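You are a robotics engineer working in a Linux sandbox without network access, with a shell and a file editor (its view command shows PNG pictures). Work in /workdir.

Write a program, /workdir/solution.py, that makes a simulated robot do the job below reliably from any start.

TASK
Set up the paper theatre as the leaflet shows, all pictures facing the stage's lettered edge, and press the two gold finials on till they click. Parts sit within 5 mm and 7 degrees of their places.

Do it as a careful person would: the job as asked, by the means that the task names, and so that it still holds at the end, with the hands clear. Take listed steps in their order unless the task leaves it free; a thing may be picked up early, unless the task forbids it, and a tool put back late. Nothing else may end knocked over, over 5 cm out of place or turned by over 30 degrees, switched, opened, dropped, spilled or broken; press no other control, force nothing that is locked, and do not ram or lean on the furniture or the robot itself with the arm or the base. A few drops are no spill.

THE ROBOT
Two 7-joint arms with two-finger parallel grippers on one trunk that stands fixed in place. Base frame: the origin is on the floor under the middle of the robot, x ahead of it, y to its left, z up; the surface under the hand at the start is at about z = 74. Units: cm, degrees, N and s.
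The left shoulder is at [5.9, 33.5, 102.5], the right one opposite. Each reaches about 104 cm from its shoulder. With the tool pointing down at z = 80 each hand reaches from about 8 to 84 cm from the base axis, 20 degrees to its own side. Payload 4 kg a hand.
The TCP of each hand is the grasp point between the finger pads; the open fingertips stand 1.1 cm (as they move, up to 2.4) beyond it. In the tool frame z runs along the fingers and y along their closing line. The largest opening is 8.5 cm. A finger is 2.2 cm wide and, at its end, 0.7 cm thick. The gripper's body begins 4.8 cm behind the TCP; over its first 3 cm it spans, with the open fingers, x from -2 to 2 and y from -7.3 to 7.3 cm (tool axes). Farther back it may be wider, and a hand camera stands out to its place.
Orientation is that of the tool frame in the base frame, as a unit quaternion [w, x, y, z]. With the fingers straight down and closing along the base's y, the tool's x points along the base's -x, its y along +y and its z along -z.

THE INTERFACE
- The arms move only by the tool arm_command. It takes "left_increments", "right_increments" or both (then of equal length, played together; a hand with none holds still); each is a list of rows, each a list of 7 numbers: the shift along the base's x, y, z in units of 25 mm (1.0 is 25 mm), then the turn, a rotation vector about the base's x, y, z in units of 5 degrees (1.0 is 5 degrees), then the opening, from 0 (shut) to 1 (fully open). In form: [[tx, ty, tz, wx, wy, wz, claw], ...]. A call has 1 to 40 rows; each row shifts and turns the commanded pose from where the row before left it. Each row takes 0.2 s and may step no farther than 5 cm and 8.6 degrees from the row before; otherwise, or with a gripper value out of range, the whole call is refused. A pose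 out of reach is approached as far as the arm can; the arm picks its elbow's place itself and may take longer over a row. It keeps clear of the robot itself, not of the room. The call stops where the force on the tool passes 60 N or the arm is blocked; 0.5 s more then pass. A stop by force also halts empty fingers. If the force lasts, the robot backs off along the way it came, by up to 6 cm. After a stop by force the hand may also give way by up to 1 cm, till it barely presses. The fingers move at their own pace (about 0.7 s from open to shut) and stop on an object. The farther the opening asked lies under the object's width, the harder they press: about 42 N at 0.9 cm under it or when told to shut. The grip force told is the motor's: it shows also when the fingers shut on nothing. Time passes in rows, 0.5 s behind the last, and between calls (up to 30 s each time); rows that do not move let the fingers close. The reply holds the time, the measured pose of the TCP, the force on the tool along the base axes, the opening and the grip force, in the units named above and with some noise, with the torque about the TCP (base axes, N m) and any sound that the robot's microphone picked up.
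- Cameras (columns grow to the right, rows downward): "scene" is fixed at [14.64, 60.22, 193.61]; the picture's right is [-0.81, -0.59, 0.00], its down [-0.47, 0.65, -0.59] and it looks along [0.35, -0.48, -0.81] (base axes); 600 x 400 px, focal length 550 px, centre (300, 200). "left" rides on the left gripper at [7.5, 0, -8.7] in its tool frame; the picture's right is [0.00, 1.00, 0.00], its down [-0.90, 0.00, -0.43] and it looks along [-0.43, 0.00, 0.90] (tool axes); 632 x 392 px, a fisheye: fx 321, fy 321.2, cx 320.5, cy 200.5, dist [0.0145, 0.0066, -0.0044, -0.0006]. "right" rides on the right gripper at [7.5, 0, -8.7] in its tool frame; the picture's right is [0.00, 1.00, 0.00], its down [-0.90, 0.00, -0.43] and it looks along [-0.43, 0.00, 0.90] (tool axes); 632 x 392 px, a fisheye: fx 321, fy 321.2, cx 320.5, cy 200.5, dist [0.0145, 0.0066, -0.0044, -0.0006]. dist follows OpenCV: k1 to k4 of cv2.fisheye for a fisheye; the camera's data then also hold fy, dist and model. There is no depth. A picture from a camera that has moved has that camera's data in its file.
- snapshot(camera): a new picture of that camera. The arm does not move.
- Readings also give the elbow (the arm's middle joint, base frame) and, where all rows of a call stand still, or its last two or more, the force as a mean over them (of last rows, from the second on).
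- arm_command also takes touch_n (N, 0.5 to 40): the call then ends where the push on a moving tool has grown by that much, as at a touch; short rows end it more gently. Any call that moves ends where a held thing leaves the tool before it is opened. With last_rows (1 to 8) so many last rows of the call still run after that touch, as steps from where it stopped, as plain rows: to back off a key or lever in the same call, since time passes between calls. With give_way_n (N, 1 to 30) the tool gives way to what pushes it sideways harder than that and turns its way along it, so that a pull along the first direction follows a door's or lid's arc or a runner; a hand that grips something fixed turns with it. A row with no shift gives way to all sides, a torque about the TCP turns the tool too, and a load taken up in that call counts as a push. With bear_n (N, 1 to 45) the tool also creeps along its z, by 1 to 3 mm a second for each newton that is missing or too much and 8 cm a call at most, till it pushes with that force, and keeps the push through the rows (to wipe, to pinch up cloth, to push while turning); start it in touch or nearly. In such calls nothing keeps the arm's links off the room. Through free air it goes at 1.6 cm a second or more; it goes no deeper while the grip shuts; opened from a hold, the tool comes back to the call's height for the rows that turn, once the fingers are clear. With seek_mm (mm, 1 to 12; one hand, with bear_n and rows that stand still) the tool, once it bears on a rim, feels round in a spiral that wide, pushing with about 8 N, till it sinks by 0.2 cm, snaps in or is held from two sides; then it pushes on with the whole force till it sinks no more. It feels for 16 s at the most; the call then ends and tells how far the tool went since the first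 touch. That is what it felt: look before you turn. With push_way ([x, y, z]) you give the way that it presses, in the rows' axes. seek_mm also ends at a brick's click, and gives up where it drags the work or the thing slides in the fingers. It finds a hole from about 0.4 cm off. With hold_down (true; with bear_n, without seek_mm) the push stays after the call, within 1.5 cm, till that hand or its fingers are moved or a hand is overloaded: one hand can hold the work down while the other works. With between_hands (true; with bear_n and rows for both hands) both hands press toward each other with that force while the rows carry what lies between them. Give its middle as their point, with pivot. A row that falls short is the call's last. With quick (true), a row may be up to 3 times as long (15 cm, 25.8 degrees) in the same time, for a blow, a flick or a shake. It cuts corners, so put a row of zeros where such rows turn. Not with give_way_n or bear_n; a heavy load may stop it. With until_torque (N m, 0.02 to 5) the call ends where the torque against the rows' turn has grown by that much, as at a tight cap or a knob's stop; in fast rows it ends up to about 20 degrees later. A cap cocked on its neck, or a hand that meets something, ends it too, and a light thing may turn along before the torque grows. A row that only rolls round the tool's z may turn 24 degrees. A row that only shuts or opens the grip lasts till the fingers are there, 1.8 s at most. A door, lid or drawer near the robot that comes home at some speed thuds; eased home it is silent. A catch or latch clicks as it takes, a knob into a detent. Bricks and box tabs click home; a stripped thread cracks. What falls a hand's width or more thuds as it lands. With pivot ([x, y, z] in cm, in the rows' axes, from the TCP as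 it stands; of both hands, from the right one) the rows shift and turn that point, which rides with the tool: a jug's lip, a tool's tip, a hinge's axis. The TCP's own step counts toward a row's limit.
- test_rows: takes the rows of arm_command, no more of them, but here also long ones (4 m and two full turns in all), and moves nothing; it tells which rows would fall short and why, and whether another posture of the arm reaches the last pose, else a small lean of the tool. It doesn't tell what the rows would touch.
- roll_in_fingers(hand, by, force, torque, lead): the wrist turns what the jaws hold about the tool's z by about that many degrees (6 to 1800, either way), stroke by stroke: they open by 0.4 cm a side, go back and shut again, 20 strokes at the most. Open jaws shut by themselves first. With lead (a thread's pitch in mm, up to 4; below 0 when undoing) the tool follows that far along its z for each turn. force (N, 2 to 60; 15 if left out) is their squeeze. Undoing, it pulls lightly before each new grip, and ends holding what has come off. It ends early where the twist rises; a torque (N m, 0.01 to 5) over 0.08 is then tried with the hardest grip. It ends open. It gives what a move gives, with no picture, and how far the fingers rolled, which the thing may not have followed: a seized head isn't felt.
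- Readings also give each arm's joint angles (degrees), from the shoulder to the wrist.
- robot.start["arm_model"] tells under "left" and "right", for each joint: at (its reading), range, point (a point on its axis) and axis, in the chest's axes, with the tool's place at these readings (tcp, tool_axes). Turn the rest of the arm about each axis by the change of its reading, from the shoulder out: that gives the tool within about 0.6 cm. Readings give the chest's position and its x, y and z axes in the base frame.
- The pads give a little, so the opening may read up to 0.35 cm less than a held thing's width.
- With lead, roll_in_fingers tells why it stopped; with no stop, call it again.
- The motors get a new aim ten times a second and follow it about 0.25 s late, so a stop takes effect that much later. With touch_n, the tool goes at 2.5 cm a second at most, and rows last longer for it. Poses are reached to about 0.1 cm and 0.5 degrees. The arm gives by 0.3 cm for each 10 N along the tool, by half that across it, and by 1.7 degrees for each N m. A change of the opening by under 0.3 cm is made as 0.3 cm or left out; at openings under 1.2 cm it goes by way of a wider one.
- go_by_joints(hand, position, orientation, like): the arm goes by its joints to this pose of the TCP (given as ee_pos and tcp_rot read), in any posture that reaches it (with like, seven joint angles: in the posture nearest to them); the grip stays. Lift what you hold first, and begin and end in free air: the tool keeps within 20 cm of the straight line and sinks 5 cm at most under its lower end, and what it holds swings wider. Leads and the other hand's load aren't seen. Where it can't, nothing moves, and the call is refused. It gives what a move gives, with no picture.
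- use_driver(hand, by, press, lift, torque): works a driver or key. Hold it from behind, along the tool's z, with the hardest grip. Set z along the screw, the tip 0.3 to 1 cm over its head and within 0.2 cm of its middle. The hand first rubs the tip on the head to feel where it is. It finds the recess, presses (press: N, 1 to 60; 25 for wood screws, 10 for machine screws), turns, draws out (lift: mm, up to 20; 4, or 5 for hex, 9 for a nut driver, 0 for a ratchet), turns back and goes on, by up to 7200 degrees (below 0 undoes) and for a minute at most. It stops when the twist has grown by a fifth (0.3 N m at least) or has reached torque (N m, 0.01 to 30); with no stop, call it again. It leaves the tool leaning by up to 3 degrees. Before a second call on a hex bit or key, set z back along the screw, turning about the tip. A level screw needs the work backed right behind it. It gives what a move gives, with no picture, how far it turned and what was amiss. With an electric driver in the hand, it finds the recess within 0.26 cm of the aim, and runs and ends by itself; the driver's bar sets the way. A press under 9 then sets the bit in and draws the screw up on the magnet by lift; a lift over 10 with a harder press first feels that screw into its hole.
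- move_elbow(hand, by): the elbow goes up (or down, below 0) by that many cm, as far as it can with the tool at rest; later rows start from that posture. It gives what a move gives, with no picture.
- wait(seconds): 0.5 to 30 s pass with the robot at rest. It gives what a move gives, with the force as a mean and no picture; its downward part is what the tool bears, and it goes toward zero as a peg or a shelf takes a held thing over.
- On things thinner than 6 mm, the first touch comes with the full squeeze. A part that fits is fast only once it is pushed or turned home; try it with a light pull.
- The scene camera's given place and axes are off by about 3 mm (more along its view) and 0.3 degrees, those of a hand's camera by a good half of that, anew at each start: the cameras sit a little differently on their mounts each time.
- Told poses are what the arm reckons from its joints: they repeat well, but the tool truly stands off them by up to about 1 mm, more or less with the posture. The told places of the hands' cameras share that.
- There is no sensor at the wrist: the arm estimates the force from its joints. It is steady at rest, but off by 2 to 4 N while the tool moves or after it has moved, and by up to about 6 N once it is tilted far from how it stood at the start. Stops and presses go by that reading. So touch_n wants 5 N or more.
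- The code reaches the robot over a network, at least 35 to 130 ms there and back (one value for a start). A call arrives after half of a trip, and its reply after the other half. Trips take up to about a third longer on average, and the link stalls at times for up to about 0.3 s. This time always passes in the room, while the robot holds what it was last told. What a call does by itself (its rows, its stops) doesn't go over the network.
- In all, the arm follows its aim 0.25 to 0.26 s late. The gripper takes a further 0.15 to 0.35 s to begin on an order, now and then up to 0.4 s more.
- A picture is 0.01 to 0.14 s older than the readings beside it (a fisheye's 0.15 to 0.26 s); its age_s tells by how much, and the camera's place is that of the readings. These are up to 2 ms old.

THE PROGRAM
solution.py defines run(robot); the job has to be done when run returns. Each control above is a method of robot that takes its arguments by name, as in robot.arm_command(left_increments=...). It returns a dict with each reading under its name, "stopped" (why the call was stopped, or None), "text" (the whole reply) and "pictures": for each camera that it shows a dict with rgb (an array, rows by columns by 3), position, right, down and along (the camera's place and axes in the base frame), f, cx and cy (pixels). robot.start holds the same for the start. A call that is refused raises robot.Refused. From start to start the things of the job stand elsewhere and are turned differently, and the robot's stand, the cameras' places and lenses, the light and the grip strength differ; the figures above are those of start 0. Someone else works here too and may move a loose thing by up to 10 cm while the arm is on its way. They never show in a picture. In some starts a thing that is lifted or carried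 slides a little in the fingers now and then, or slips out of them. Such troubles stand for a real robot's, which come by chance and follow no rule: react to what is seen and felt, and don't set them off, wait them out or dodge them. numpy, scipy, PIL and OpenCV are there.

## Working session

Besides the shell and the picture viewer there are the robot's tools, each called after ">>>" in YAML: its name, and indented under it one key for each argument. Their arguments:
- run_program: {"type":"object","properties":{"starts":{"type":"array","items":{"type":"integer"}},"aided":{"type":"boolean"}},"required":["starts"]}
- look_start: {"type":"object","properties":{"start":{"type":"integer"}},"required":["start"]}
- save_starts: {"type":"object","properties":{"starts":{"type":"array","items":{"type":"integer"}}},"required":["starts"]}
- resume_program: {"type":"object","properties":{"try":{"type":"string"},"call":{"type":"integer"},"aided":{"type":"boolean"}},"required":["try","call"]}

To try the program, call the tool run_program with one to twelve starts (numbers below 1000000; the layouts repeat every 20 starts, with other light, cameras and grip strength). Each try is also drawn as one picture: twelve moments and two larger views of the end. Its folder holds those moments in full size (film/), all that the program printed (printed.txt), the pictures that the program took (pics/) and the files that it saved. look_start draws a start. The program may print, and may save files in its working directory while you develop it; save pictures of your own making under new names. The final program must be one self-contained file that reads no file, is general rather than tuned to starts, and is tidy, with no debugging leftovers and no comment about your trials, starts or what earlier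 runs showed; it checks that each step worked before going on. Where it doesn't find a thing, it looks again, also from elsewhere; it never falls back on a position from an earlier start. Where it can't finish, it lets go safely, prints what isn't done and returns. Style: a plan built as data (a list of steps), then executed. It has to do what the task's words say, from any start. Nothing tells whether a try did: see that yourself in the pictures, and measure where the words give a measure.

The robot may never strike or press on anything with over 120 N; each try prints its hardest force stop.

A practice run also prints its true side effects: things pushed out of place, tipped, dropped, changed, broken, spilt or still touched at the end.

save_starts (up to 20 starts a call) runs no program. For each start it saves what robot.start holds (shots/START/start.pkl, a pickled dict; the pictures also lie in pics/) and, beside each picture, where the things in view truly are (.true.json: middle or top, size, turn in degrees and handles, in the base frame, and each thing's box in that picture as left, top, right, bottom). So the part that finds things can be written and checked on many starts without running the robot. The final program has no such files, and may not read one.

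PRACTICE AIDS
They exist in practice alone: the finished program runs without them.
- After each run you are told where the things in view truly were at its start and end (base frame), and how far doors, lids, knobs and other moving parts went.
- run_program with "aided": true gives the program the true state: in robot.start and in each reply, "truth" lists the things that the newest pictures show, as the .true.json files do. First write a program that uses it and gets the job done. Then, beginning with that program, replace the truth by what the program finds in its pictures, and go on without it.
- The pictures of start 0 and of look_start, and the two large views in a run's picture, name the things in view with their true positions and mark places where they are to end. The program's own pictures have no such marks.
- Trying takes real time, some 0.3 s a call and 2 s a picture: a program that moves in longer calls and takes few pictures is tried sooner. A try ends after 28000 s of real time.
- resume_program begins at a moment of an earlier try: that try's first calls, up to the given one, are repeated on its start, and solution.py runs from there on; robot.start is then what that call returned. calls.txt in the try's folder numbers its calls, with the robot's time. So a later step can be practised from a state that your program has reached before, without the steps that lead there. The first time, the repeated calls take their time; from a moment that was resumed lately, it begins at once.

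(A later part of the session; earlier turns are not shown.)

View /workdir/tmp/a.png

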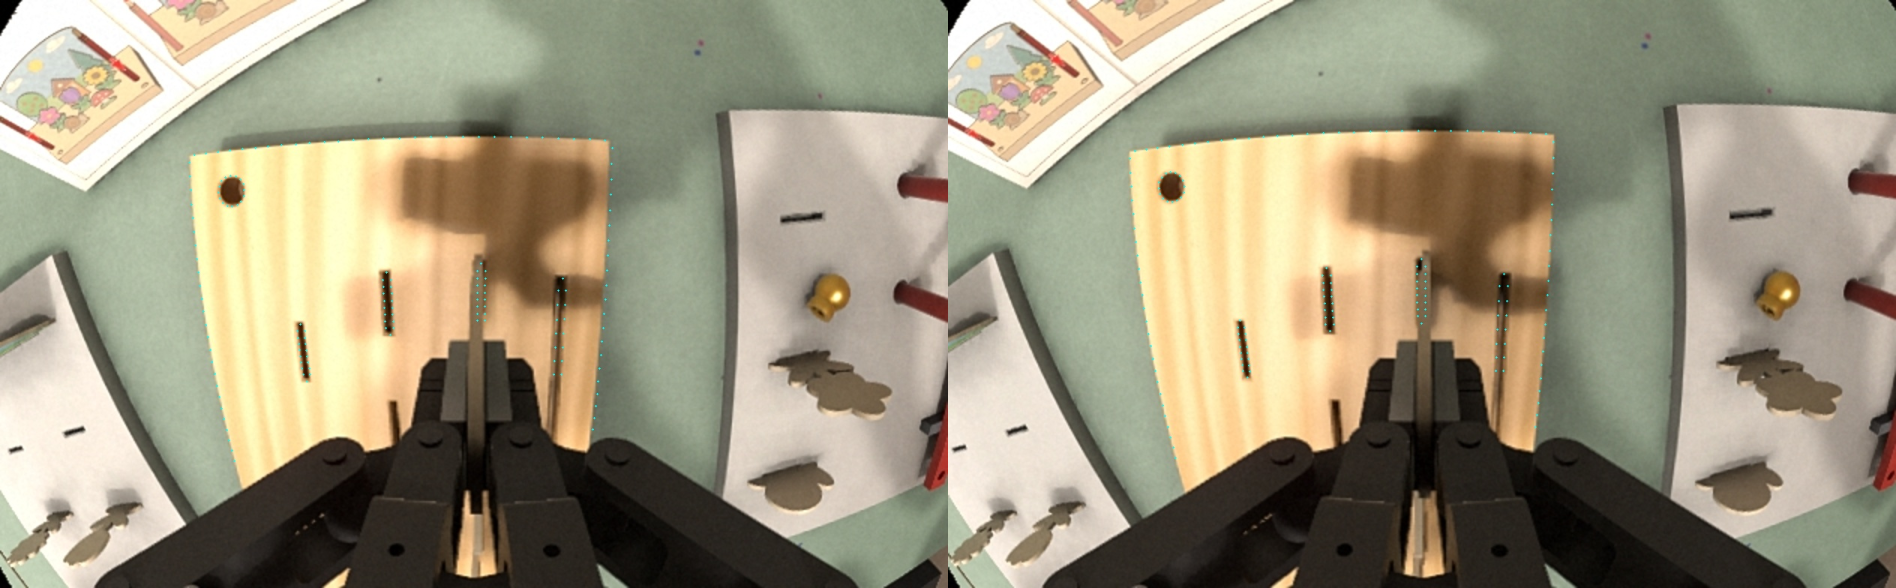

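```bash
cd /workdir && grep -h "STEP\|TROUBLE\|OFF" runs/021_start108/log.txt | sed 's/  */ /g' | cut -c1-70 | sed -n '9,60p' | paste - - ; grep -n "TROUBLE" runs/021_start109/log.txt | cut -c1-60; grep -h "OFF" runs/021_start10[79]/log.txt | cut -c1-200
```

```text
[112 259] STEP 8 set_part left sunflower cpu 19	[130 299] STEP 9 set_part right pink flower cpu 23
[139 322] TROUBLE the pink flower slipped out of the fingers	[140 323] go_b r 0 J [31. 63. 15. 51. 21. 87. 59.] LIKEOFF [ 63.67 -24
[140 323] TROUBLE stopped (right hand): the held thing left the tool; 	[147 335] STEP 9 set_part right pink flower cpu 30
[185 434] STEP 10 set_part left toadstool cpu 36	[203 473] STEP 11 set_part right snail cpu 42
[233 546] STEP 12 set_part right first post cpu 45	[248 572] STEP 13 set_part right second post cpu 47
[267 606] STEP 14 sight_posts right cpu 49	[277 619] STEP 15 set_part right arch cpu 50
[296 674] STEP 16 press_finial right first finial cpu 54	[304 698] TROUBLE the first finial isn't where it was seen
[309 704] STEP 16 press_finial right first finial cpu 60	[330 748] STEP 17 press_finial right second finial cpu 65
[333 755] TROUBLE the second finial isn't where it was seen	[339 767] STEP 17 press_finial right second finial cpu 69
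[364 843] TROUBLE the second finial isn't where it was seen	[369 848] STEP 17 press_finial right second finial cpu 80
[397 919] STEP 18 check_theatre cpu 85	[398 920] TROUBLE the right hand can't get a view of the stage
[399 934] TROUBLE the left hand can't get a view of the stage	[410 951] arm_ r 10 [ 52.92 -15.87 82.58 -60.08 -40.15 0.03] F [-0.5 -
[433 973] TROUBLE the arch isn't seen in its place	[438 980] STEP 18 check_theatre cpu 94
[439 986] TROUBLE the right hand can't get a view of the stage	[440 989] TROUBLE the left hand can't get a view of the stage
[470 1025] TROUBLE the arch isn't seen in its place	[475 1032] STEP 18 check_theatre cpu 103
[476 1038] TROUBLE the right hand can't get a view of the stage	[477 1041] TROUBLE the left hand can't get a view of the stage
[507 1076] TROUBLE the arch isn't seen in its place	[512 1082] STEP 18 check_theatre cpu 110
[513 1088] TROUBLE the right hand can't get a view of the stage	[514 1091] TROUBLE the left hand can't get a view of the stage
[544 1127] TROUBLE the arch isn't seen in its place	[549 1134] STEP 18 check_theatre cpu 119
[550 1141] TROUBLE the right hand can't get a view of the stage	[551 1145] TROUBLE the left hand can't get a view of the stage
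[581 1179] TROUBLE the arch isn't seen in its place	[586 1186] STEP 18 check_theatre cpu 127
[587 1192] TROUBLE the right hand can't get a view of the stage	[588 1197] TROUBLE the left hand can't get a view of the stage
[618 1232] TROUBLE the arch isn't seen in its place	
448:[314   760] TROUBLE a move was refused: it found no way 
482:[337   815] TROUBLE the second finial slipped out of the
520:[363   893] TROUBLE a move was refused: it found no way 
527:[368   907] TROUBLE a move was refused: it found no way 
533:[372   916] TROUBLE a move was refused: it found no way 
539:[376   925] TROUBLE a move was refused: it found no way 
540:[376   925] TROUBLE a move was refused: it found no way 
[338   717] arm_ r 3  [ 33.6  -28.    78.59  -0.16 -60.1    0.04] F [-1.9 -0.2  4.9] op 2.11 34.7 E [ 44. -38. 119.] OFF 2.1  
[276   684] arm_ r 5  [ 33.54 -22.65  78.14 -24.12 -71.88   0.05] F [2.8 0.3 4.2] op 2.08 41.1 E [ 45. -43. 114.] OFF 1.5  
[287   705] arm_ r 10  [ 33.44 -22.21  80.94  14.91 -29.95  -0.18] F [-0.2 -0.1  0.4] op 3.36 0.2 E [ 35. -32. 133.] OFF 2.4  
[337   815] go_b r 0 J [ -6.  22. -12. 124. -27.  36. 110.] LIKEOFF [ 38.5  -20.23  86.34 -86.99 -19.87   0.2 ] F [1.5 0.3 0.6] op 0.0 30.1 E [ 22. -35. 141.]  {'stopped (right hand)': 'the held thing
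```

```bash
cd /workdir; wc -l src/*.py; cat src/e_motion.py
```

```text
   153 src/a_geometry.py
   158 src/b_hand.py
   305 src/c_vision.py
   464 src/d_parts.py
   367 src/e_motion.py
   329 src/f_looking.py
   466 src/g_skills.py
    85 src/h_plan.py
   152 src/z_debug.py
  2479 total


# ---------------------------------------------------------------- the scene

TABLE_AND_MAST = Boxes.spanning((-20, 130, -100, 150, TABLE_Z - 10, TABLE_Z), (-15, 6, -5, 5, 0, 250))
SHOULDERS = Boxes.spanning((-5, 17, -50, 50, TABLE_Z, 115))

# The room that the hands leave to the right wall, the leaflet and the kit till they have been seen.
UNSEEN_WALL = -56.0
UNSEEN_LEAFLET = Boxes.spanning((-34, 34, 0, 20, 0, 31)).moved(placed(80, 0, TABLE_Z, -90) @ turn(0, -32))
UNSEEN_KIT = Boxes.spanning((38, 110, -60, 60, TABLE_Z, TABLE_Z + 21))


def bulk_of(things):
    return sum((thing.boxes.moved(thing.pose) for thing in things), Boxes())


class Scene:
    """The room and the kit, as last seen."""

    def __init__(self):
        self.wall, self.leaflet = UNSEEN_WALL, Leaflet()
        self.stage = Slab("stage", STAGE_SIZE, WOOD_TO_TABLE, STAGE_HOLLOWS)
        self.boards = [Slab(name, BOARD_SIZE, GREY_TO_TABLE, extras=RAILS if "arch" in BOARDS[name] else Boxes())
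                       for name in BOARDS]
        self.slabs = [self.stage, *self.boards]
        self.parts = {part.name: part for part in [*map(CutOut, SLOTS), *map(Post, POSTS), Arch(), *map(Finial, FINIALS)]}
        for part in self.parts.values():
            part.base, part.local = self.home_of(part)

    def home_of(self, part):
        """The board that carries a part as the kit comes, and its pose on that."""
        for board in self.boards:
            if part.name in BOARDS[board.name]:
                return board, placed(*BOARDS[board.name][part.name])
        return None, None

    def standing(self, *but):
        """The parts whose places are known."""
        return [part for part in self.parts.values() if part.pose is not None and part not in but]

    def riders(self, slab):
        return [part for part in self.parts.values() if part.base is slab]

    def place_of(self, part):
        """Where a part belongs: in the stage, on the pegs as they were seen to lean, or on the arch as it was seen."""
        place, arch, posts = self.stage.pose @ PLACES[part.name], self.parts["arch"], [self.parts[post] for post in POSTS]
        if part.name in FINIALS and arch.base is self.stage:
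            place[:2, 3] = (arch.pose @ inverse(PLACES["arch"]) @ PLACES[part.name])[:2, 3]
        if part is arch and all(post.base is self.stage for post in posts):
            pegs = apply(inverse(place), [apply(post.pose, POST_HEIGHT * UP) for post in posts])
            place = place @ placed(*pegs.mean(0)[:2], 0, np.degrees((pegs[0, 1] - pegs[1, 1]) / (2 * POST_X)))
        return place

    def ground(self, spots):
        """The height of the table or slab under each of these points."""
        heights = np.full(len(spots), TABLE_Z)
        for slab in self.slabs:
            local = apply(inverse(slab.pose), np.insert(spots[:, :2], 2, slab.top, 1))
            heights[(np.abs(local) < slab.size / 2).all(1)] = slab.top
        return heights

    def furniture(self):
        room = TABLE_AND_MAST + Boxes.spanning((-50, 130, self.wall - 30, self.wall, 0, 250))
        room += UNSEEN_LEAFLET if self.leaflet.pose is None else bulk_of([self.leaflet])
        return room + (UNSEEN_KIT if any(slab.pose is None for slab in self.slabs) else bulk_of(self.slabs))

    def screens(self, *but):
        """What may hide a thing from a camera."""
        slabs = [slab for slab in self.slabs if slab.pose is not None and slab not in but]
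        return bulk_of(self.standing(*but)) + bulk_of(slabs).moved(shift(z=-0.2))


# ---------------------------------------------------------------- planning moves

STRIDE, SWING = 1.5, 2.7        # spacing of the poses that are checked along a way
TIGHT, ROOMY = 0.2, 1.5         # clearance wanted next to the work and on the way
LEAST_SPARE = 0.5               # how much the arm stays short of its full stretch
WRIST_PACE = 10                 # degrees a row for a wrist joint; beyond that the elbow's way can't be foreseen
TWISTS = (0, -15, 15, -30, 30, -45, 45)
HALTS = ((0, 8, 0, 92, 0, 80, 0), (0, 2, 0, 80, 0, 98, 0))
LINK_RADIUS = 7.5
KIT_TOP = 98.0

# A move by the joints, to a tool pose in a given posture.
Leap = namedtuple("Leap", "pose joints")


class Arm:
    """One arm: its last readings, the pose it was sent to, its camera, and its load (at 'carried' in the tool's frame)."""

    def __init__(self, hand, start):
        self.hand, self.lens = hand, start["pictures"][hand]
        self.chain = Chain(start["arm_model"][hand], pose_from_axes(start["chest position"], start["chest axes"]))
        self.read(start)
        self.camera, self.mount = inverse(self.tool) @ told_pose(self.lens), np.zeros(6)
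        self.sent, self.asked, self.load, self.carried = self.tool, min(self.opening, 8.5), None, None

    def read(self, reply):
        self.tool = pose_of(reply[f"{self.hand}_ee_pos"], reply[f"{self.hand}_tcp_rot"])
        self.joints = np.radians(reply[f"{self.hand}_joint angles"])
        self.opening, self.force = reply[f"{self.hand}_opening"], np.array(reply[f"{self.hand}_wrist_force"])

    def bulk(self, but=None):
        boxes = Gripper.at(self.opening).boxes
        if self.load not in (None, but) and self.load.pose is None:
            boxes += self.load.boxes.moved(self.carried)
        return boxes.moved(self.tool)

    def load_points(self):
        return None if self.load is None else apply(self.carried, self.load.points)


class Obstacles:
    """What one arm, its hand and its load must keep clear of."""

    def __init__(self, scene, other, but=()):
        parts = scene.standing(*but)
        slabs = [slab for slab in scene.slabs if slab.pose is not None]
        self.points = np.concatenate([apply(other.tool, Gripper.at(other.opening).points)]
                                     + [apply(thing.pose, thing.points) for thing in parts + slabs])
        solids = scene.furniture() + other.bulk()
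        self.solids, self.all = solids + SHOULDERS, solids + bulk_of(parts)
        self.links = along_links(other.chain.forward(other.joints)[1])

    def clearance(self, tool, opening, load=None):
        gripper = Gripper.at(opening)
        near = apply(inverse(tool), self.points)
        near = near[(np.abs(near - (3, 0, -15)) < (10.5, 9.5, 21)).all(1)]
        least = min(2.0, gripper.boxes.distance(near), self.solids.distance(apply(tool, gripper.points)))
        return least if load is None else min(least, self.all.distance(apply(tool, load)))

    def link_room(self, places):
        links = along_links(places)
        return min(self.all.distance(links), norm(links[:, None] - self.links).min() - LINK_RADIUS) - LINK_RADIUS


def detours(start, goal):
    """The corners that lead away from two aims, ever higher and nearer to the robot."""
    low, found = min(start[2], goal[2]), {}
    for rise, back in sorted(product((0, 1.5, 4, 7, 10, 13, 16, 20, 24, 29, 35), (0, 8, 16, 28)),
                             key=lambda detour: 2 * detour[0] + 1.5 * detour[1]):
        legs = []
        for x, y, z, *angles in (start, goal):
            height = max(z, min(low + rise, 118))
            legs.append(((x, y, z, *angles), (x, y, height, *angles), (x - np.clip(x - 38, 0, back), y, height, *angles)))
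        found[tuple(legs)] = None
    return list(found)


def spread(count):
    """The numbers from 1 up to count, coarse to fine, so that a fault shows early."""
    return sorted(range(1, count + 1), key=lambda index: -(index & -index))


class Planner:
    """Finds free ways for one arm with a given opening and load.

    A way is a list of tool poses to glide through. A long one leaps instead where it is in free air, which
    leaves the elbow up; if need be it does so twice, with a halt high above the table.
    """

    def __init__(self, chain, obstacles, opening, load=None):
        self.chain, self.obstacles = chain, obstacles
        self.clearance = partial(obstacles.clearance, opening=opening, load=load)

    def clear_poses(self, corners, end_rooms):
        """Poses along these corners, closer together in narrow places; None if something is in the way."""
        aims, ends = [corners[0]], set()
        for start, end in zip(corners, corners[1:]):
            count = int(np.ceil(max(norm((end - start)[:3]) / STRIDE, norm((end - start)[3:]) / SWING) - 1e-6))
            aims += list(np.linspace(start, end, count + 1)[1:])
            ends.add(len(aims) - 1)
        poses, rooms = {}, {}
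        for index in spread(len(aims) - 1):
            pose = self.chain.drawn_in(tool_pose(aims[index]), LEAST_SPARE)
            away = min(0.3 * norm(pose[:2, 3] - end[:2]) + 0.04 * norm(aims[index][3:] - end[3:]) + least
                       for end, least in zip(corners[[0, -1]], end_rooms))
            poses[index], rooms[index] = pose, self.clearance(pose)
            if rooms[index] < min(ROOMY, away):
                return None
        chosen, last = [], 0
        for index in range(1, len(aims)):
            if index in ends or rooms[index] < ROOMY or index - last >= 3:
                chosen += [poses[index]] * (2 if index in ends else 1)
                last = index
        return chosen

    def glide(self, joints, corners, *end_rooms):
        """Straight moves along these corners: (their poses from the first corner on, the joints at the last), or None."""
        poses, way = self.clear_poses(np.array(corners), end_rooms), [tool_pose(corners[0])]
        if poses is None:
            return None
        joint_room = min(5.0, self.chain.room(joints) - 1)
        link_room = min(0.0, self.obstacles.link_room(self.chain.forward(joints)[1]) - 0.5)
        for pose in poses:
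            earlier, (joints, places) = joints, self.chain.follow(joints, pose)
            if joints is None or self.chain.room(joints) < joint_room or self.obstacles.link_room(places) < link_room:
                return None
            count = int(np.degrees(np.abs(joints - earlier)[4:].max()) / WRIST_PACE) + 1
            if count > 4:
                return None
            way += [between(way[-1], pose, index / count) for index in range(1, count)] + [pose]
        return way, joints

    def can_leap(self, one, other):
        """Whether the way by the joints between two postures is free, and as straight and level as the robot asks."""
        count = int(np.degrees(np.abs(other - one) / (1.4, 1.4, 2, 2, 3.5, 3.5, 3.5)).max()) + 1
        start, end = (self.chain.forward(joints)[0][:3, 3] for joints in (one, other))
        link_room = min(0.0, self.obstacles.link_room(self.chain.forward(one)[1]) - 0.5)
        for index in spread(count + 1):
            tool, places, _ = self.chain.forward(one + (other - one) * (index - 1) / count)
            aside = norm(np.linspace(start, end, 20) - tool[:3, 3]).min()
            if (aside > 17 or tool[2, 3] < min(start[2], end[2]) - 3.5
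                    or self.clearance(tool) < ROOMY or self.obstacles.link_room(places) < link_room):
                return False
        return True

    def posture(self, pose, room):
        """The plainest posture at a tool pose that leaves the joints so many degrees and the links free, or None."""
        for twist in TWISTS if self.chain.spare(pose) >= LEAST_SPARE and self.chain.ease(pose) > -20 else ():
            joints = self.chain.posture(pose, twist)
            if joints is not None and self.chain.room(joints) >= room and self.obstacles.link_room(self.chain.forward(joints)[1]) > 0:
                return joints
        return None

    def route(self, start, joints, goal, room=8):
        """A free way between two tool poses that leaves the joints so many degrees: (the way, those joints), or None."""
        posture = self.posture(goal, room) if self.clearance(goal) >= TIGHT else None
        if posture is None:
            return None
        first, last, tight = aim_of(start), aim_of(goal), min(TIGHT, self.clearance(start) - 0.05)
        last[3] = first[3] + wrap(last[3] - first[3])
        for out, back in detours(first, last)[:14] if np.degrees(np.abs(posture - joints)).max() < 60 else ():
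            found = self.glide(joints, out + back[::-1], tight, TIGHT)
            if found and self.chain.room(found[1]) >= room and abs(np.degrees(found[1] - posture)[2]) < 25:
                return found[0][1:], found[1]
        leave = cache(lambda corners: self.glide(joints, corners, tight, ROOMY))
        arrive = cache(lambda corners: self.glide(posture, corners, TIGHT, ROOMY))
        can_leap = cache(lambda one, other: self.can_leap(np.array(one), np.array(other)))
        middle = (joints + posture) / 2 * (1, 0, 0, 0, 0, 0, 1)
        for halts, (out, back) in product([(), *((middle + np.radians(bends),) for bends in HALTS)], detours(first, last)):
            if leave(out) and arrive(back):
                (rising, one), (sinking, other) = leave(out), arrive(back)
                if self.chain.spare(sinking[-1]) > 1.5 and all(starmap(can_leap, pairwise(map(tuple, (one, *halts, other))))):
                    leaps = [Leap(self.chain.forward(halt)[0], halt) for halt in halts] + [Leap(sinking[-1], other)]
                    return [*rising[1:], *leaps, *sinking[-2::-1]], posture
        return None


# ---------------------------------------------------------------- the robot

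RESTS = {"left": tool_pose((40, 40, 105, 60, 0, 0)), "right": tool_pose((39, -36, 105, -60, 0, 0))}


class Rig:
    """The robot's arms and cameras, and the scene as they have seen it."""

    def __init__(self, robot):
        self.robot, self.scene, self.clicks = robot, Scene(), 0
        self.arms = {hand: Arm(hand, robot.start) for hand in HANDS}

    def other(self, arm):
        return self.arms[OTHER[arm.hand]]

    def obstacles(self, arm, *but):
        return Obstacles(self.scene, self.other(arm), but)

    def view(self, picture, mount=np.zeros(6)):
        return View(picture, mount, sum((arm.bulk(arm.load) for arm in self.arms.values()), Boxes()))

    def snapshot(self, arm):
        return self.view(self.robot.snapshot(camera=arm.hand)["pictures"][arm.hand], arm.mount)

    def call(self, arm, aim, control, **arguments):
        """Sends the arm to an aim by one of the robot's controls, takes the readings in and sees that the load is still held."""
        try:
            reply = control(**arguments)
        except self.robot.Refused as refusal:
            raise Trouble(f"a move was refused: {refusal}")
        for each in self.arms.values():
            each.read(reply)
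        feeling, astray = "touch_n" in arguments, (np.array(gap(aim, arm.tool)) > (0.2, 0.6)).any()
        arm.sent = between(aim, arm.tool, 1.0 if reply["stopped"] else 0.0 if feeling else 1.0 if astray else 0.4)
        self.clicks += "snap" in str(reply.get("heard"))
        if arm.load is not None and arm.opening < arm.asked + 0.15:
            lost, arm.load = arm.load, None
            lost.lose(arm.tool @ arm.carried)
            raise Trouble(f"the {lost.name} slipped out of the fingers")
        if not feeling and (reply["stopped"] or gap(aim, arm.tool)[0] > 1.5):
            raise Trouble(reply["stopped"] or f"the {arm.hand} arm fell short")
        return reply

    def command(self, arm, moves, **options):
        """Plays moves (a shift and a rotation vector each). Only a call that feels its way may end early."""
        steps = []
        for move in np.array(moves, float).reshape(-1, 6):
            count = int(np.ceil(max(norm(move[:3]) / 4.9, norm(move[3:]) / 8.5, 1)))
            steps += [move / count] * count
        for first in range(0, len(steps), 40):
            rows, aim = [], arm.sent
            for step in steps[first:first + 40]:
                rows.append([*(step / (2.5, 2.5, 2.5, 5, 5, 5)).tolist(), float(arm.asked / 8.5)])
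                aim = shift(*aim[:3, 3] + step[:3]) @ nudge((0, 0, 0, *step[3:])) @ shift(*-aim[:3, 3]) @ aim
            reply = self.call(arm, aim, self.robot.arm_command, **{f"{arm.hand}_increments": rows}, **options)
            if reply["stopped"]:
                break
        return reply

    def leap(self, arm, pose, joints):
        self.call(arm, pose, self.robot.go_by_joints, hand=arm.hand, position=pose[:3, 3].tolist(),
                  orientation=np.roll(Rotation.from_matrix(pose[:3, :3]).as_quat(), 1).tolist(), like=np.degrees(joints).tolist())

    def drive(self, arm, poses, still=0, **options):
        """Moves through tool poses."""
        moves = [[*(after[:3, 3] - before[:3, 3]), *rotvec(after @ inverse(before))]
                 for before, after in zip([arm.sent, *poses], poses)]
        return self.command(arm, moves + [np.zeros(6)] * still, **options)

    def slide(self, arm, offset, stride=1.0, **options):
        """Moves straight, by so many cm a row."""
        count = max(1, int(np.ceil(norm(offset) / stride)))
        return self.command(arm, [[*(np.array(offset) / count), 0, 0, 0]] * count, **options)

    def press(self, arm, force):
        """Pushes straight down till the force has grown by so much; the arm is soft, so its aim goes deep."""
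        self.slide(arm, -(1.5 + force / 7) * UP, 0.18, touch_n=force)

    def set_opening(self, arm, opening):
        if abs(opening - arm.asked) > 0.05:
            arm.asked = opening
            self.command(arm, np.zeros(6))

    def planner(self, arm):
        return Planner(arm.chain, self.obstacles(arm), arm.opening, arm.load_points())

    def route(self, arm, goal):
        return self.planner(arm).route(arm.tool, arm.joints, goal)

    def follow(self, arm, way, **options):
        for leaping, steps in groupby(way, lambda step: isinstance(step, Leap)):
            if leaping:
                for leap in steps:
                    self.leap(arm, *leap)
            elif self.drive(arm, list(steps), still=0 if options else 1, **options)["stopped"]:
                raise Trouble(f"the {arm.hand} hand touched something on its way")

    def go(self, arm, *goals):
        """Goes to the first of these poses to which there is a free way, and tells its index."""
        for index, goal in enumerate(goals):
            route = self.route(arm, goal)
            if route is not None:
                self.follow(arm, route[0])
                return index
        raise Trouble(f"the {arm.hand} hand has no free way")

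    def back_off(self, arm):
        """Draws the hand straight up till it and its load are above the kit."""
        rise = KIT_TOP - arm.bulk().outline()[:, 2].min()
        if rise > 1 and self.obstacles(arm).clearance(arm.tool, arm.opening, arm.load_points()) < 2:
            self.drive(arm, [arm.chain.drawn_in(raised(arm.tool, height), LEAST_SPARE)
                             for height in np.linspace(0, min(rise, 12), 9)[1:]], touch_n=20)

    def rest(self, arm):
        """Takes the hand out of the other's way."""
        if gap(arm.tool, RESTS[arm.hand])[0] > 2:
            self.go(arm, RESTS[arm.hand])
```

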